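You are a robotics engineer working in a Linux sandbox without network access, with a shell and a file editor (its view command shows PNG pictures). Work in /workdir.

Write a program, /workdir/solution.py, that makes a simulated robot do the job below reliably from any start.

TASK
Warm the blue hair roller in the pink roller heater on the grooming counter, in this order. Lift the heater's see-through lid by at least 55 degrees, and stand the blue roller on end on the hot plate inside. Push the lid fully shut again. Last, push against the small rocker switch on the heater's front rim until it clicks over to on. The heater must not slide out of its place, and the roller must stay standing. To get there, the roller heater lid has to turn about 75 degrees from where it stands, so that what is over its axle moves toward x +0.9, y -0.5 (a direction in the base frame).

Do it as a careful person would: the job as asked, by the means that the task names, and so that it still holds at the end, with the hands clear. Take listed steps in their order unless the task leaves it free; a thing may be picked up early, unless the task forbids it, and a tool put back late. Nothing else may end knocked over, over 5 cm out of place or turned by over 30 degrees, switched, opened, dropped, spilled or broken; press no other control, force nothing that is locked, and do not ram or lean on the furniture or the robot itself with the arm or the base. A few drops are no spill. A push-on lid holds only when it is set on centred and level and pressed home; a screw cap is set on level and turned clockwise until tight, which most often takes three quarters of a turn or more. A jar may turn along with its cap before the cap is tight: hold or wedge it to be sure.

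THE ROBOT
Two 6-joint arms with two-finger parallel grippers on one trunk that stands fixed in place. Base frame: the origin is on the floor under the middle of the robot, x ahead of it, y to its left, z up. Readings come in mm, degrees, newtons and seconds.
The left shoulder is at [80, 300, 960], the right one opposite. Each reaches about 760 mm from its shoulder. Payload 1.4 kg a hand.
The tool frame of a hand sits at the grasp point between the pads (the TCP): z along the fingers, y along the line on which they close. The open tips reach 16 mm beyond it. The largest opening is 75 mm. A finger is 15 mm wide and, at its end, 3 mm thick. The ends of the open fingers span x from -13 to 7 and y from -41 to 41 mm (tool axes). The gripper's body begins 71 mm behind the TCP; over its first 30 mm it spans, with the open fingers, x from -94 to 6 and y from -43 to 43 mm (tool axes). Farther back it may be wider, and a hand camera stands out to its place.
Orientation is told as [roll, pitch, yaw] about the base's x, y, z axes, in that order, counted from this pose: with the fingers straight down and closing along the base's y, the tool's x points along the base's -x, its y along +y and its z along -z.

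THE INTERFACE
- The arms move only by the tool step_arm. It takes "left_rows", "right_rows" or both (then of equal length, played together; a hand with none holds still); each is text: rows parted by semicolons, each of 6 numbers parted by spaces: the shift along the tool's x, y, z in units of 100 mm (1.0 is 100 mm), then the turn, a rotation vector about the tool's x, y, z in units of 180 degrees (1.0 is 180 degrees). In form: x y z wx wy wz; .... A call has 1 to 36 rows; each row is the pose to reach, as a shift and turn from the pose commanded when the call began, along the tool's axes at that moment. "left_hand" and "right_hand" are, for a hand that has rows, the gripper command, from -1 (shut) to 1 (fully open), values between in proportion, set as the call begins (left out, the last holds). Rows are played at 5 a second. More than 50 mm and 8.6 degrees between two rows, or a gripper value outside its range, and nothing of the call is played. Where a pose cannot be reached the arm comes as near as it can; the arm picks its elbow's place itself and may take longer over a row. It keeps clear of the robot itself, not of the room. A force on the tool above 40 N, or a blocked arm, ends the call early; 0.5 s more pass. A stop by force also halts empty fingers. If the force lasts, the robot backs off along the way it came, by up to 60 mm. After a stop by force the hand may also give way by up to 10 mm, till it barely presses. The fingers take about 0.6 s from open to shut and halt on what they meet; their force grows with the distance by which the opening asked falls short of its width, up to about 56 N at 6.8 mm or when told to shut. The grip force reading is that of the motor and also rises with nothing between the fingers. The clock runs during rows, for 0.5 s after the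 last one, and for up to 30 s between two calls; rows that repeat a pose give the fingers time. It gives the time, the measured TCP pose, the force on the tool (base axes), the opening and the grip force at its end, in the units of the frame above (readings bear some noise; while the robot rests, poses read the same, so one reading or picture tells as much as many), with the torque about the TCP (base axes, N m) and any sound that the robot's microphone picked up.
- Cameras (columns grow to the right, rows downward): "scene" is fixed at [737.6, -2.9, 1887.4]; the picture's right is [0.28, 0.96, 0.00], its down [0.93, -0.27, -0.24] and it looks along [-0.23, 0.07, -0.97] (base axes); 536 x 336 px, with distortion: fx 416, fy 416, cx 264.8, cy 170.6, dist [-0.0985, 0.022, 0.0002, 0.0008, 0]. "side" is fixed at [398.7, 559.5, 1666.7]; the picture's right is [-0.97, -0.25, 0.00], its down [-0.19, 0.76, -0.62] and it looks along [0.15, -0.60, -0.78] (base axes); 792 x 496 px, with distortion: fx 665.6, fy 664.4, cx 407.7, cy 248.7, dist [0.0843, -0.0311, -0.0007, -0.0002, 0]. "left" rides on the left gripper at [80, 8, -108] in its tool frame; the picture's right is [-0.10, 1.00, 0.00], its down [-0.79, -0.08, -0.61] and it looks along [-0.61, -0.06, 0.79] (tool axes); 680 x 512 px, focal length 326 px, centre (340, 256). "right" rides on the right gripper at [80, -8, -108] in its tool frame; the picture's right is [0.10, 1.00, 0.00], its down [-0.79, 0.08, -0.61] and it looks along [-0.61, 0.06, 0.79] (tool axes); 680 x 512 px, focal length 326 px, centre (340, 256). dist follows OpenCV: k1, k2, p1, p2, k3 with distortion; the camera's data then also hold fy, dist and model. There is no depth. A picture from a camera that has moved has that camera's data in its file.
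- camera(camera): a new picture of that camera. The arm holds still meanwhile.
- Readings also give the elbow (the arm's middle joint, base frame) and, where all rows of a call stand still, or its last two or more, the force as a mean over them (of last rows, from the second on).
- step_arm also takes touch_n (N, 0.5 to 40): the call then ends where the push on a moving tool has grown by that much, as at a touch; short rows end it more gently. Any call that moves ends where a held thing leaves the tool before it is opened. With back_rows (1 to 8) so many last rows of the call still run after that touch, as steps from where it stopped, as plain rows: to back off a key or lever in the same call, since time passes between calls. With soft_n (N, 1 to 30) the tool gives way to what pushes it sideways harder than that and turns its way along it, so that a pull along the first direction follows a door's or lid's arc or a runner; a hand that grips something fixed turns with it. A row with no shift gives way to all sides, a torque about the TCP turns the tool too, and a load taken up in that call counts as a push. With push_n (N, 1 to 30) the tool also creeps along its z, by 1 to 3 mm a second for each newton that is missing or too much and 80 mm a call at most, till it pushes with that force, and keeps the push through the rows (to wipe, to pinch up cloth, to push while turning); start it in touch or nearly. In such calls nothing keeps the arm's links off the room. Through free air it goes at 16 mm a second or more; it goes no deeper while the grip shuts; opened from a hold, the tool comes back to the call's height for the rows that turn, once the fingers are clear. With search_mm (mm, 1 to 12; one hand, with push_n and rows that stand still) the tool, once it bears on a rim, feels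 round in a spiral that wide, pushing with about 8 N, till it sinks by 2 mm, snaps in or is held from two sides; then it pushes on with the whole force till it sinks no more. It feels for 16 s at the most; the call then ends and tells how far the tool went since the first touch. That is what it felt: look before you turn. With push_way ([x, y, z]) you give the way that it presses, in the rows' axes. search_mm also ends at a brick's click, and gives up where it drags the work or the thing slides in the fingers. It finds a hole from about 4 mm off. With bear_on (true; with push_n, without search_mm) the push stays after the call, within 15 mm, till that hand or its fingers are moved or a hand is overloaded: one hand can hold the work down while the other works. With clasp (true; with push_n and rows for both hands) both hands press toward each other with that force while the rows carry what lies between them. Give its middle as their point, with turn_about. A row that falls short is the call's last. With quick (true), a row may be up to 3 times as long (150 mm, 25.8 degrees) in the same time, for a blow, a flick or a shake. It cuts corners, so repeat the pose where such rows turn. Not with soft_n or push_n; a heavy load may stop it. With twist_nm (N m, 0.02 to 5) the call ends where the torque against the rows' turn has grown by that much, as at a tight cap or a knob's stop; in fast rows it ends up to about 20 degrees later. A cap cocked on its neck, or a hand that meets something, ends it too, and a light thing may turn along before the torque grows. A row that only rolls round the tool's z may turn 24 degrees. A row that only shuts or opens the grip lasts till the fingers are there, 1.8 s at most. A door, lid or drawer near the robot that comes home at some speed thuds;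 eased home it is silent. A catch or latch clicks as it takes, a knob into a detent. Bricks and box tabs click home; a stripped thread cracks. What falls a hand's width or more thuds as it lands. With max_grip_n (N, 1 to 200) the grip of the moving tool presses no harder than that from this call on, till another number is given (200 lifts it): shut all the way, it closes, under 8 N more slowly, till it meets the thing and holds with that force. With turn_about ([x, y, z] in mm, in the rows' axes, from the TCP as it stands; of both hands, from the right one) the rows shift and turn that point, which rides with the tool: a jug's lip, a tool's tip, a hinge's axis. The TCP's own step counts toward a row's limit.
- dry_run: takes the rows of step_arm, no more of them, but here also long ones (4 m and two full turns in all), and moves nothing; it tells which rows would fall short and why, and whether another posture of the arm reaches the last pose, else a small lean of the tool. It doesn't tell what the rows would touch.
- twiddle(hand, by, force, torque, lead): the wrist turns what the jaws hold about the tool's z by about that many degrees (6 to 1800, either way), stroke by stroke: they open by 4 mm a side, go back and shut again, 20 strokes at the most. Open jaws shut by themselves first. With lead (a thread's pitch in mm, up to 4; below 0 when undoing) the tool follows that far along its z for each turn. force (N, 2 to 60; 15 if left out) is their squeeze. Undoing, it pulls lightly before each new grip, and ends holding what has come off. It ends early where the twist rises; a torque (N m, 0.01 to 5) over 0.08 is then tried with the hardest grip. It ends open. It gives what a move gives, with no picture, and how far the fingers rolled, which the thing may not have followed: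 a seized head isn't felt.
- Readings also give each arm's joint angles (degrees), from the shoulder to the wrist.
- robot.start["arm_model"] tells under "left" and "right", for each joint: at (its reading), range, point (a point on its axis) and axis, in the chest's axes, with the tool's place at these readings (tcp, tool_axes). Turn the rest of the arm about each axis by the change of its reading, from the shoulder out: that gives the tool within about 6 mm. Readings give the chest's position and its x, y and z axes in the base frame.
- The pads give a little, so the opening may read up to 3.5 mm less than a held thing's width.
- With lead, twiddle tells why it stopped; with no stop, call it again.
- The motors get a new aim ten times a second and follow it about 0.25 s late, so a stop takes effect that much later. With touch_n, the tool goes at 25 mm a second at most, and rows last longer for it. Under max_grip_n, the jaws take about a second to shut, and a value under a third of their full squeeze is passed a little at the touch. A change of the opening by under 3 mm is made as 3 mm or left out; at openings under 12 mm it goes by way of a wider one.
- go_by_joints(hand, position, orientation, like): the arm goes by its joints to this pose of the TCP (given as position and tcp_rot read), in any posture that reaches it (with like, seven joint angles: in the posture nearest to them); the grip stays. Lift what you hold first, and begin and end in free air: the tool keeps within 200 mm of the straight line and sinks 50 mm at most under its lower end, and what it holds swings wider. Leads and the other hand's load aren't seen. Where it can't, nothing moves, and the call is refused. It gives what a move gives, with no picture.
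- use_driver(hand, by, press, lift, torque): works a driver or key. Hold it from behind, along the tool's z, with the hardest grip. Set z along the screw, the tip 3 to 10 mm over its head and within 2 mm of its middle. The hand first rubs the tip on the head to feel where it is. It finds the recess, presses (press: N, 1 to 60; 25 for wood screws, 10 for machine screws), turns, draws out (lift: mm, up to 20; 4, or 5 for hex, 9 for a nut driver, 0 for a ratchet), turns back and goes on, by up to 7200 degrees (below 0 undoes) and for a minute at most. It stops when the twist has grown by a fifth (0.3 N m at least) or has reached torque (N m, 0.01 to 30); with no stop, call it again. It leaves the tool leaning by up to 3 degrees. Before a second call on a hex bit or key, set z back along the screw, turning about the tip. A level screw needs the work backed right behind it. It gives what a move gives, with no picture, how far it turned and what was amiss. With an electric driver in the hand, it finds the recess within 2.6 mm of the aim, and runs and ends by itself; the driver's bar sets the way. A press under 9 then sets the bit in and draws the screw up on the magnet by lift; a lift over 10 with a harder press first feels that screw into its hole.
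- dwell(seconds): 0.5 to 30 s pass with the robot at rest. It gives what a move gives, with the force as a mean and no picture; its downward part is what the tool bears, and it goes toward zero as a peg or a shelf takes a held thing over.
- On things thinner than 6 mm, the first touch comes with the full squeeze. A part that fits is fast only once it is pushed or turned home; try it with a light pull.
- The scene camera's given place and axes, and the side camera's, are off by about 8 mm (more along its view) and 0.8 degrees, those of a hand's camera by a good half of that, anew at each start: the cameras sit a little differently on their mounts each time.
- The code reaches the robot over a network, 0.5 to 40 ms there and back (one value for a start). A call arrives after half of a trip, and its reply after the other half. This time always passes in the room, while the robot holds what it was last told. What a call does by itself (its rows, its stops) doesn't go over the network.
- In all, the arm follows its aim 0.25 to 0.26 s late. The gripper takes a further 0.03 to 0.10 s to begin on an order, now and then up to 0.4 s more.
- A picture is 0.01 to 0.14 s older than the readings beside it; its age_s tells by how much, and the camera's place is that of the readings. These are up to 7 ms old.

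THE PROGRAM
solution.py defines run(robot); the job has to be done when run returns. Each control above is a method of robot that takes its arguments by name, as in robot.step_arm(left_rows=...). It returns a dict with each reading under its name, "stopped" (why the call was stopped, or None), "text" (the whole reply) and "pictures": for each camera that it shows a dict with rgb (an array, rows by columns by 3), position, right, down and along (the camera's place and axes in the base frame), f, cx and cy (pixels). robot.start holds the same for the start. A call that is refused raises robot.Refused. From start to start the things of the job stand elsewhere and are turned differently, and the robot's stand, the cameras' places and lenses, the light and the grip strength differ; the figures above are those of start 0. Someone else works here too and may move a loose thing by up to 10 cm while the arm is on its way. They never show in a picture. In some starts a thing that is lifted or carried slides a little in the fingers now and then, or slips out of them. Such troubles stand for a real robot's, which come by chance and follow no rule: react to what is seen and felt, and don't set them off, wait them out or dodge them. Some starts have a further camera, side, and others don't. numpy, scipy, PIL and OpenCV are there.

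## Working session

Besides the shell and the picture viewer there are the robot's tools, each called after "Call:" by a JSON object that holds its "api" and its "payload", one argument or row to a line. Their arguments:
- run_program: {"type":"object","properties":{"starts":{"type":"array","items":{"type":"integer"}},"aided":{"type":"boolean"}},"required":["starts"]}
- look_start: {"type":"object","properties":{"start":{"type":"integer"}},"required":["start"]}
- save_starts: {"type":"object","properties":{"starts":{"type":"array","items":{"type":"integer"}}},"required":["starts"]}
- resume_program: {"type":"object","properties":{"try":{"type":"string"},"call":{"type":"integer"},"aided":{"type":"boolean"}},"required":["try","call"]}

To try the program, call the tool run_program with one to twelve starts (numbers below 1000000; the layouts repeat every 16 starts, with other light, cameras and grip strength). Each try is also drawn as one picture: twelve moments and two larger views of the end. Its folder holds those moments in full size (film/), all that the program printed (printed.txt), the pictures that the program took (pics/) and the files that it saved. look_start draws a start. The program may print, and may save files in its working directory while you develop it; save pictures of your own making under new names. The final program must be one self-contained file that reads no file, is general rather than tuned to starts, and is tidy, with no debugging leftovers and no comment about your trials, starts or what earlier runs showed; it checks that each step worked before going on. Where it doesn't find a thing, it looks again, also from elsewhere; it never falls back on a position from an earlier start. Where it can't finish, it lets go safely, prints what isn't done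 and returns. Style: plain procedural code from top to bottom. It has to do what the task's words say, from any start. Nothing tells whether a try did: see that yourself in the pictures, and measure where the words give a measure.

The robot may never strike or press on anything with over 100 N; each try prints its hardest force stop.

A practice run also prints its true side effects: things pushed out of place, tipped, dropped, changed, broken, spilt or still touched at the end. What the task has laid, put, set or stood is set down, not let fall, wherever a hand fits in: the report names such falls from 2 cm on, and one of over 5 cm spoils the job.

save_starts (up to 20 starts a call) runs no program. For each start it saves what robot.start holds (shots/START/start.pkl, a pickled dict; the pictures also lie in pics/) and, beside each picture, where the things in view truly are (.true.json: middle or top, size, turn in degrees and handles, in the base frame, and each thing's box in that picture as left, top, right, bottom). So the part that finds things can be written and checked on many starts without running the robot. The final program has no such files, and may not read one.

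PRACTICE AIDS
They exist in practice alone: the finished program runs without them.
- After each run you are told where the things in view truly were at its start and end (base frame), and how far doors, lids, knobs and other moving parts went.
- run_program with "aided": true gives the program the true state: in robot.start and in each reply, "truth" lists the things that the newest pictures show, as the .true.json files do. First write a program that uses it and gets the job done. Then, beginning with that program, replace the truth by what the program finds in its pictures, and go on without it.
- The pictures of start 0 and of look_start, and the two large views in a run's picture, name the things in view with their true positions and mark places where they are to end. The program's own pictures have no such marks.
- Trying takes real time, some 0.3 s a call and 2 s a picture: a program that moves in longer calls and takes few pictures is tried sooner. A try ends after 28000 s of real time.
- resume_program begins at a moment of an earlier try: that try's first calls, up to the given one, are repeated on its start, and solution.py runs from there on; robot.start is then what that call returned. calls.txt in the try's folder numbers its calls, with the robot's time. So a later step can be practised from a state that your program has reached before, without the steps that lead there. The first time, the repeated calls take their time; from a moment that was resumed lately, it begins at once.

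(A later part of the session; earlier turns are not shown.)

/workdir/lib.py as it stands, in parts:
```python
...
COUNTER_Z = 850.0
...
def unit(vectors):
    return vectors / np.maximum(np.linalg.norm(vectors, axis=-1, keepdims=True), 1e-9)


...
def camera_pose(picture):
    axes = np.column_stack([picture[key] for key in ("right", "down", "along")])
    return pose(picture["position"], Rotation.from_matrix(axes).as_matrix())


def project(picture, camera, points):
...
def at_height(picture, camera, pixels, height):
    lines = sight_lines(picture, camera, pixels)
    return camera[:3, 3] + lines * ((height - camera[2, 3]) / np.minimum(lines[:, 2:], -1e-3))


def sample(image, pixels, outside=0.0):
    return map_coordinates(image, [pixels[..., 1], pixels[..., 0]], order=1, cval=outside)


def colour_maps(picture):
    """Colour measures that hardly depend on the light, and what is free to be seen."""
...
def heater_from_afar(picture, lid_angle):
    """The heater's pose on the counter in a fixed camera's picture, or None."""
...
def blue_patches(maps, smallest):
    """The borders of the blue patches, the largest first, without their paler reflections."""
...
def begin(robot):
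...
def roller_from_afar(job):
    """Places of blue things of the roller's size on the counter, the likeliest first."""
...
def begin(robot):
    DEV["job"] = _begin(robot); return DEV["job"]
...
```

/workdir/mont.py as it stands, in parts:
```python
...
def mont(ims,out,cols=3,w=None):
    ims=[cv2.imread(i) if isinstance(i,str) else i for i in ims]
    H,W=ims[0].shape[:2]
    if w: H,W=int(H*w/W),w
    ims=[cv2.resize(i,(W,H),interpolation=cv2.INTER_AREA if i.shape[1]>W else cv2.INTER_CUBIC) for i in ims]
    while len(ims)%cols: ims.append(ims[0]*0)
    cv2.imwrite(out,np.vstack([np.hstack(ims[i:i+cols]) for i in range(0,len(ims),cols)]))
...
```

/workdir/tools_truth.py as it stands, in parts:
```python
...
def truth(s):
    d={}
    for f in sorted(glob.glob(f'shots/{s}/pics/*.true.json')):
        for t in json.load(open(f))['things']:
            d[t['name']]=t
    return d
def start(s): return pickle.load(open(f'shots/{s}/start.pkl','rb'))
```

Call:
{"api": "save_starts", "payload": {
  "starts": [120,121,122,123,124,125,126,127,128,129,130,131,132,133,134,135,136,137,138,139]
}}

```text
shots/120: start.pkl, pics/000_scene.true.json, pics/000_right.true.json, pics/000_left.true.json, pics/000_side.true.json
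shots/121: start.pkl, pics/000_scene.true.json, pics/000_right.true.json, pics/000_left.true.json, pics/000_side.true.json
shots/122: start.pkl, pics/000_scene.true.json, pics/000_right.true.json, pics/000_left.true.json, pics/000_side.true.json
shots/123: start.pkl, pics/000_scene.true.json, pics/000_right.true.json, pics/000_left.true.json, pics/000_side.true.json
shots/124: start.pkl, pics/000_scene.true.json, pics/000_right.true.json, pics/000_left.true.json, pics/000_side.true.json
shots/125: start.pkl, pics/000_scene.true.json, pics/000_right.true.json, pics/000_left.true.json, pics/000_side.true.json
shots/126: start.pkl, pics/000_scene.true.json, pics/000_right.true.json, pics/000_left.true.json, pics/000_side.true.json
shots/127: start.pkl, pics/000_scene.true.json, pics/000_right.true.json, pics/000_left.true.json, pics/000_side.true.json
shots/128: start.pkl, pics/000_scene.true.json, pics/000_right.true.json, pics/000_left.true.json, pics/000_side.true.json
shots/129: start.pkl, pics/000_scene.true.json, pics/000_right.true.json, pics/000_left.true.json, pics/000_side.true.json
shots/130: start.pkl, pics/000_scene.true.json, pics/000_right.true.json, pics/000_left.true.json, pics/000_side.true.json
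shots/131: start.pkl, pics/000_scene.true.json, pics/000_right.true.json, pics/000_left.true.json, pics/000_side.true.json
shots/132: start.pkl, pics/000_scene.true.json, pics/000_right.true.json, pics/000_left.true.json, pics/000_side.true.json
shots/133: start.pkl, pics/000_scene.true.json, pics/000_right.true.json, pics/000_left.true.json, pics/000_side.true.json
shots/134: start.pkl, pics/000_scene.true.json, pics/000_right.true.json, pics/000_left.true.json, pics/000_side.true.json
shots/135: start.pkl, pics/000_scene.true.json, pics/000_right.true.json, pics/000_left.true.json, pics/000_side.true.json
shots/136: start.pkl, pics/000_scene.true.json, pics/000_right.true.json, pics/000_left.true.json, pics/000_side.true.json
shots/137: start.pkl, pics/000_scene.true.json, pics/000_right.true.json, pics/000_left.true.json, pics/000_side.true.json
shots/138: start.pkl, pics/000_scene.true.json, pics/000_right.true.json, pics/000_left.true.json, pics/000_side.true.json
shots/139: start.pkl, pics/000_scene.true.json, pics/000_right.true.json, pics/000_left.true.json, pics/000_side.true.json
```

```bash
cd /workdir && cat tools_truth.py mont.py; ls shots | wc -l
```

```text
import json,pickle,glob
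def truth(s):
    d={}
    for f in sorted(glob.glob(f'shots/{s}/pics/*.true.json')):
        for t in json.load(open(f))['things']:
            d[t['name']]=t
    return d
def start(s): return pickle.load(open(f'shots/{s}/start.pkl','rb'))
import sys,cv2,numpy as np
def mont(ims,out,cols=3,w=None):
    ims=[cv2.imread(i) if isinstance(i,str) else i for i in ims]
    H,W=ims[0].shape[:2]
    if w: H,W=int(H*w/W),w
    ims=[cv2.resize(i,(W,H),interpolation=cv2.INTER_AREA if i.shape[1]>W else cv2.INTER_CUBIC) for i in ims]
    while len(ims)%cols: ims.append(ims[0]*0)
    cv2.imwrite(out,np.vstack([np.hstack(ims[i:i+cols]) for i in range(0,len(ims),cols)]))
if __name__=='__main__': mont(sys.argv[3:],'v/a.png',int(sys.argv[1]),int(sys.argv[2]))
56
```

```bash
cd /workdir && cat > t30.py <<'E'
from lib import *
import lib,os,sys
from tools_truth import *
lib.trace=lambda *a:None
class R:
    def camera(s,camera): return {'pictures':s.start['pictures']}
for s in range(100,140):
    r=R(); r.start=start(s); T=truth(s); job=begin(r)
    o=[]
    for n in job['fixed']:
        H=heater_from_afar(r.start['pictures'][n],0.0)
        o.append('none' if H is None else '%d,%d,%d'%(*(H[:2,3]-T['roller heater']['centre'][:2]),np.degrees(np.arctan2(H[1,0],H[0,0]))+30))
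    pl=[np.round(p-T['blue hair roller']['centre']).astype(int)[:2].tolist() for p in roller_from_afar(job)]
    print(s,[h['mount'] is not None for h in job['hands'].values()],o,pl,T['roller heater']['centre'][:2],T['blue hair roller']['centre'][:2],np.round(r.start['pictures']['scene']['position']).tolist())
print(job['hands']['right']['arm'])
E
time python3 t30.py | sed 's/\.0//g; s/, /,/g; s/True/T/g'
```

```text
100 [T,T] ['-17,-4,0','-2,-6,0'] [[-14,3],[2,-7]] [667,108] [632,-143] [808,47,1860]
101 [T,T] ['20,-11,0','-1,10,0'] [[18,-11],[1,7]] [717,58] [673,-276] [736,-173,1901]
102 [T,T] ['8,-20,0','-2,-10,0'] [[8,-21],[0,-4]] [717,108] [649,-200] [735,-66,1918]
103 [T,T] ['-5,-26,0','0,-5,0'] [[-4,-29],[-3,-23]] [717,58] [645,-143] [526,28,1924]
104 [T,T] ['-4,-13,0','7,4,0'] [[-5,-18],[8,4]] [667,158] [643,-131] [759,-7,1884]
105 [T,T] ['11,-1,0','none'] [[9,-7],[-3,18]] [717,108] [688,-195] [798,124,1897]
106 [T,T] ['-5,-2,0','none'] [[-7,-3],[-4,-5]] [667,158] [613,-133] [746,25,1884]
107 [T,T] ['6,0,0','2,-11,0'] [[9,-1],[3,-8]] [667,58] [640,-160] [775,-75,1876]
108 [T,T] ['-3,7,0','3,-4,0'] [[-3,6],[7,-8]] [667,108] [607,-135] [617,-58,1902]
109 [T,T] ['5,2,0','8,4,0'] [[7,1],[10,4]] [717,58] [672,-276] [719,-22,1920]
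110 [T,T] ['-1,7,0','0,-13,0'] [[-7,5],[-1,-12]] [667,158] [619,-90] [691,192,1873]
111 [T,T] ['11,-13,-1','0,17,0'] [[9,-14],[2,14]] [667,158] [645,-106] [745,123,1875]
112 [T,T] ['-13,9,0','-18,-31,0'] [[-16,5],[8,11]] [667,158] [633,-43] [852,120,2214]
113 [T,T] ['-18,0,0','-11,5,0'] [[-16,-5],[-5,9]] [667,58] [620,-212] [732,-78,1884]
114 [T,T] ['-13,17,1','6,0,0'] [[-13,17],[5,0]] [717,108] [691,-125] [682,135,1915]
115 [T,T] ['-12,1,0','2,-10,0'] [[-7,2],[2,-2]] [667,108] [620,-189] [608,-53,1900]
116 [T,T] ['-12,-16,0','6,0,0'] [[-15,-19],[5,0]] [667,108] [632,-143] [628,94,1898]
117 [T,T] ['-2,6,1','8,1,0'] [[4,-2],[8,0]] [717,58] [673,-276] [762,110,1907]
118 [T,T] ['0,0,-1','-3,-2,0'] [[-8,-1],[-3,7]] [717,108] [649,-200] [803,3,1907]
119 [T,T] ['-5,3,0','-13,-6,0'] [[-7,5],[-14,-6]] [717,58] [645,-143] [707,-68,1921]
120 [T,T] ['-6,1,0','11,9,0'] [[-7,-5],[9,10]] [667,158] [643,-131] [696,180,1875]
121 [T,T] ['20,-3,0','-5,1,0'] [[19,-4],[-4,14]] [717,108] [688,-195] [687,-75,1920]
122 [T,T] ['2,-1,0','10,19,0'] [[2,-7],[14,21]] [667,158] [613,-133] [791,171,1855]
123 [T,T] ['0,-7,0','-12,-7,0'] [[0,-4],[-14,-3]] [667,58] [640,-160] [614,-150,1892]
124 [T,T] ['3,-4,0','9,-14,0'] [[5,-2],[12,-18]] [667,108] [607,-135] [373,264,1841]
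125 [T,T] ['-2,0,0','1,13,0'] [[0,-3],[2,19]] [717,58] [672,-276] [794,-25,1910]
126 [T,T] ['-10,0,0','-1,0,0'] [[-11,-6],[0,0]] [667,158] [619,-90] [738,221,1857]
127 [T,T] ['-7,7,0','2,-5,0'] [[-5,4],[5,-1]] [667,158] [645,-106] [637,38,1902]
128 [T,T] ['13,14,0','4,-1,0'] [[14,13],[5,1]] [667,158] [633,-43] [603,228,1872]
129 [T,T] ['0,7,0','4,-5,0'] [[1,10],[6,-5]] [667,58] [620,-212] [827,10,1861]
130 [T,T] ['-1,-7,0','none'] [[0,-7],[1,-5]] [717,108] [691,-125] [671,-64,1924]
131 [T,T] ['2,4,0','-2,-5,0'] [[2,5],[-2,-2]] [667,108] [620,-189] [692,-3,1894]
132 [T,T] ['0,12,0','1,-5,0'] [[6,8],[2,-6]] [667,108] [632,-143] [778,-72,1874]
133 [T,T] ['-5,5,-1','-13,-6,0'] [[-9,6],[-11,-4]] [717,58] [673,-276] [802,-144,1896]
134 [T,T] ['-14,-19,0','-22,-35,0'] [[-13,-22],[2,5]] [717,108] [649,-200] [865,45,1889]
135 [T,T] ['-10,2,0','none'] [[-9,2],[14,-6]] [717,58] [645,-143] [633,-72,1924]
136 [T,T] ['6,-12,0','none'] [[9,-14],[-3,-8]] [667,158] [643,-131] [577,218,1876]
137 [T,T] ['-14,9,0','7,-10,0'] [[-16,7],[11,-2]] [717,108] [688,-195] [828,-23,1900]
138 [T,T] ['3,1,0','-1,7,0'] [[8,-5],[2,6]] [667,158] [613,-133] [808,169,1850]
139 [T,T] ['3,-25,0','1,6,0'] [[7,-34],[5,2]] [667,58] [640,-160] [589,148,1892]
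{'foot': array([  60.1,-300. ]),'shoulder_z': np.float64(960.1),'shoulder_out': np.float64(2000249998437518),'upper': np.float64(263.99282187211077),'fore': np.float64(252.22898326718922),'wrist': np.float64(73.95501),'tcp': array([ 43.95537,  0.     ,166.32676])}
real	0m58.064s
user	0m56.372s
sys	0m1.894s
```

```bash
cd /workdir && cat > t31.py <<'E'
from lib import *
import lib,os,sys
from tools_truth import *
from mont import mont
lib.trace=lambda *a:None
def bare_spots(picture, maps, camera):
    xs, ys = np.meshgrid(np.arange(300, 900, 5.0), np.arange(-600, 600, 5.0), indexing="ij")
    plan = np.dstack([xs, ys, np.full(xs.shape, COUNTER_Z)])
    pixels = project(picture, camera, plan)
    colour = np.dstack([sample(maps[key], pixels, 9) / scale for key, scale in (("pink", 0.08), ("teal", 0.08), ("blue",0.1), ("light", 0.25))])
    off = np.linalg.norm(colour - np.median(colour[(xs > 550)&(np.abs(ys)<400)], axis=0), axis=2)
    room = 5 * cv2.distanceTransform(np.pad(off < 1, 1).astype(np.uint8), cv2.DIST_L2, 5)[1:-1, 1:-1]
    return plan, room, pixels
def posts(picture, maps, camera):
    teal=maps["teal"]-np.median(maps["teal"])
    mask=((teal>0.28)&(maps["blue"]<0.3)).astype(np.uint8)
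    out=[]
    for border in cv2.findContours(mask, cv2.RETR_EXTERNAL, cv2.CHAIN_APPROX_NONE)[0]:
        if len(border)<20: continue
        feet=at_height(picture,camera,border[:,0].astype(float),COUNTER_Z)[:,:2]-camera[:2,3]
        k=np.linalg.norm(feet,axis=1).argmin()
        radius=min(cv2.minAreaRect(feet.astype(np.float32))[1])/2
        out.append((camera[:2,3]+feet[k]+radius*unit(feet.mean(0)),radius))
    return out
ims=[]
for s in range(100,140):
    S=start(s); T=truth(s); o=[]
    for n in ('scene','side'):
        p=S['pictures'][n]; m=colour_maps(p); c=camera_pose(p)
        tb=np.array(T['electric toothbrush']['centre'][:2]); 
        b=blue_patches(m,40)[0]; ro=at_height(p,c,(b.min(0)+b.max(0))/2,878)[0][:2]-T['blue hair roller']['centre'][:2]
        o.append([(*np.round(q-ro-tb).astype(int).tolist(),round(r)) for q,r in posts(p,m,c) if 400<q[0]<920])
        if n=='scene' and s<108:
            plan,room,px=bare_spots(p,m,c)
            im=cv2.remap(p['rgb'][...,::-1].copy(),px[...,0].astype(np.float32),px[...,1].astype(np.float32),1)
            im[(room>0)&(room<6)]=(0,0,255); im[room>45]=(0,200,0); ims.append(im[::-1,::-1])
    print(s,o)
mont(ims,'v/a.png',2,600)
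E
python3 t31.py | sed 's/, /,/g' | cut -c1-150
```

```text
100 [[(167,-107,37),(-3,-3,10)],[(187,-102,40),(3,2,13)]]
101 [[(-3,-9,9)],[(2,3,13)]]
102 [[(-2,-10,10)],[(167,-114,40),(-2,-3,13)]]
103 [[(4,-3,11)],[(0,12,14)]]
104 [[(165,-87,5),(-1,-8,10)],[(181,-95,39),(1,2,13)]]
105 [[(-1,-4,10)],[(18,-7,12),(167,-114,38)]]
106 [[(170,-106,29),(-1,-8,10)],[(174,-118,39),(-1,-5,13)]]
107 [[(-1,-13,10)],[(172,-110,39),(0,2,13)]]
108 [[(3,-14,12)],[(4,-1,13),(181,-114,40)]]
109 [[(2,-6,11)],[(0,-5,13)]]
110 [[(168,-113,37),(1,-3,10)],[(181,-98,40),(0,2,13)]]
111 [[(174,-115,38),(-2,-8,11)],[(197,-55,19),(1,2,14)]]
112 [[(187,-117,30),(-4,-8,7)],[(1177,-916,41),(996,-822,14)]]
113 [[(171,-85,8),(2,-9,10)],[(-2,-5,13),(179,-106,40)]]
114 [[(170,-106,37),(-3,-2,9)],[(-1,2,13)]]
115 [[(-1,-4,11)],[(-730,5,12),(-558,-105,37)]]
116 [[(175,-115,38),(0,-7,11)],[(181,-99,40),(1,2,13)]]
117 [[(1,-3,11)],[(3,-1,13)]]
118 [[(167,-122,40),(-7,-8,11)],[(-2,-1,13),(169,-109,39)]]
119 [[(155,-86,1),(0,-9,10)],[(179,-101,39),(0,2,13)]]
120 [[(179,-109,38),(0,-2,11)],[(1297,-1230,39),(1126,-1139,13)]]
121 [[(4,-9,11)],[(164,-112,39),(-3,-1,13)]]
122 [[(173,-110,37),(-3,-5,11)],[(179,-93,39),(1,0,13)]]
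123 [[(-1,-9,10),(87,913,9),(87,993,11)],[(7,0,12),(174,-107,38)]]
124 [[(-2,-1,10),(172,-110,36)],[(175,-109,40),(-5,1,14)]]
125 [[(-2,-6,11)],[(-1,-4,12)]]
126 [[(173,-112,38),(0,-3,11)],[(183,-97,40),(2,2,14)]]
127 [[(178,-113,38),(3,-5,10)],[(-1067,-1016,39),(-1244,-921,13)]]
128 [[(2,2,10),(170,-107,37)],[(-2,-2,11),(168,-114,36)]]
129 [[(170,-110,37),(-1,-5,10)],[(-1,-4,13),(174,-115,38)]]
130 [[(-2,-13,11),(97,961,15)],[(-3,-4,13),(172,-110,39)]]
131 [[(176,-112,38),(2,-7,11)],[(169,-115,40),(-6,-5,13)]]
132 [[(-4,-9,9)],[(179,-96,38),(2,0,13)]]
133 [[(-3,-12,11)],[(172,-111,39),(1,-2,14)]]
134 [[(178,-109,37),(0,-3,10)],[(-1262,-956,14)]]
135 [[(-1,-8,10),(87,959,10)],[(-1,-8,12)]]
136 [[(4,-1,10),(183,-107,37)],[(949,-858,14)]]
137 [[(167,-115,37),(-5,-7,10)],[(1,-5,14)]]
138 [[(174,-113,38),(-1,-4,10)],[(180,-95,39),(2,0,13)]]
139 [[(1,-6,12),(188,-112,39)],[(38,32,14)]]
```

View /workdir/v/a.png

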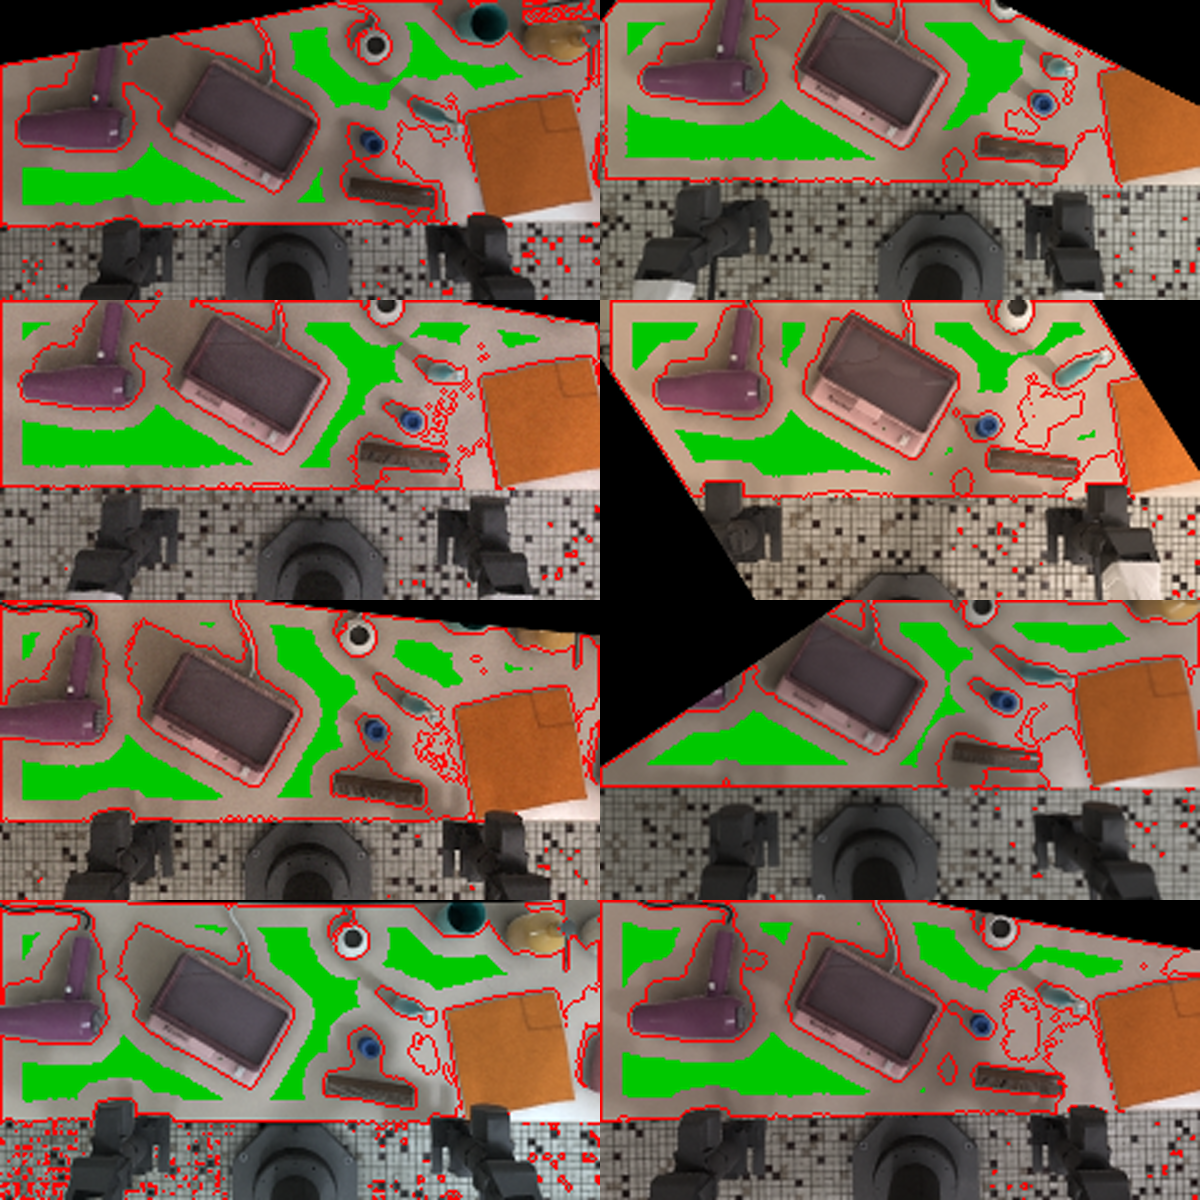

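```bash
cd /workdir && mkdir -p old && cp -r src old/src_014 && cat > t32.py <<'E'
from lib import *
import lib,os,sys
from tools_truth import *
from mont import mont
lib.trace=lambda *a:None
def bare(picture, maps, camera):
    xs, ys = np.meshgrid(np.arange(300, 900, 5.0), np.arange(-600, 600, 5.0), indexing="ij")
    plan = np.dstack([xs, ys, np.full(xs.shape, COUNTER_Z)])
    pixels = project(picture, camera, plan)
    light = sample(maps["light"], pixels)
    pink = sample(maps["pink"], pixels, 1)
    even = (np.hypot(*np.gradient(light)) < 0.09) & (np.abs(pink) < 0.11) & (np.abs(sample(maps["teal"],pixels)-np.median(maps["teal"]))<0.2)
    room = 5 * cv2.distanceTransform(np.pad(even, 1).astype(np.uint8), cv2.DIST_L2, 5)[1:-1, 1:-1]
    return plan, room, pixels
ims=[]
for s in range(100,115):
    S=start(s); T=truth(s)
    p=S['pictures']['scene']; m=colour_maps(p); c=camera_pose(p)
    plan,room,px=bare(p,m,c)
    im=cv2.remap(p['rgb'][...,::-1].copy(),px[...,0].astype(np.float32),px[...,1].astype(np.float32),1)
    im[(room>0)&(room<6)]=(0,0,255); im[room>34]=(0,200,0); ims.append(im[::-1,::-1])
    g=plan[room>34]; d=np.linalg.norm(g[:,:2]-(60,-300),axis=1); print(s,g[d.argmin()],round(d.min()),end='; ')
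mont(ims,'v/a.png',3,420)
E
python3 t32.py
```

```text
100 [330.  20. 850.] 419; 101 [330. -80. 850.] 348; 102 [ 555. -355.  850.] 498; 103 [ 540. -150.  850.] 503; 104 [ 495. -300.  850.] 435; 105 [330.  40. 850.] 434; 106 [ 500. -285.  850.] 440; 107 [330. -35. 850.] 378; 108 [ 555. -315.  850.] 495; 109 [ 555. -365.  850.] 499; 110 [ 540. -255.  850.] 482; 111 [ 515. -295.  850.] 455; 112 [ 525. -260.  850.] 467; 113 [ 510. -375.  850.] 456; 114 [ 530. -310.  850.] 470; 
```

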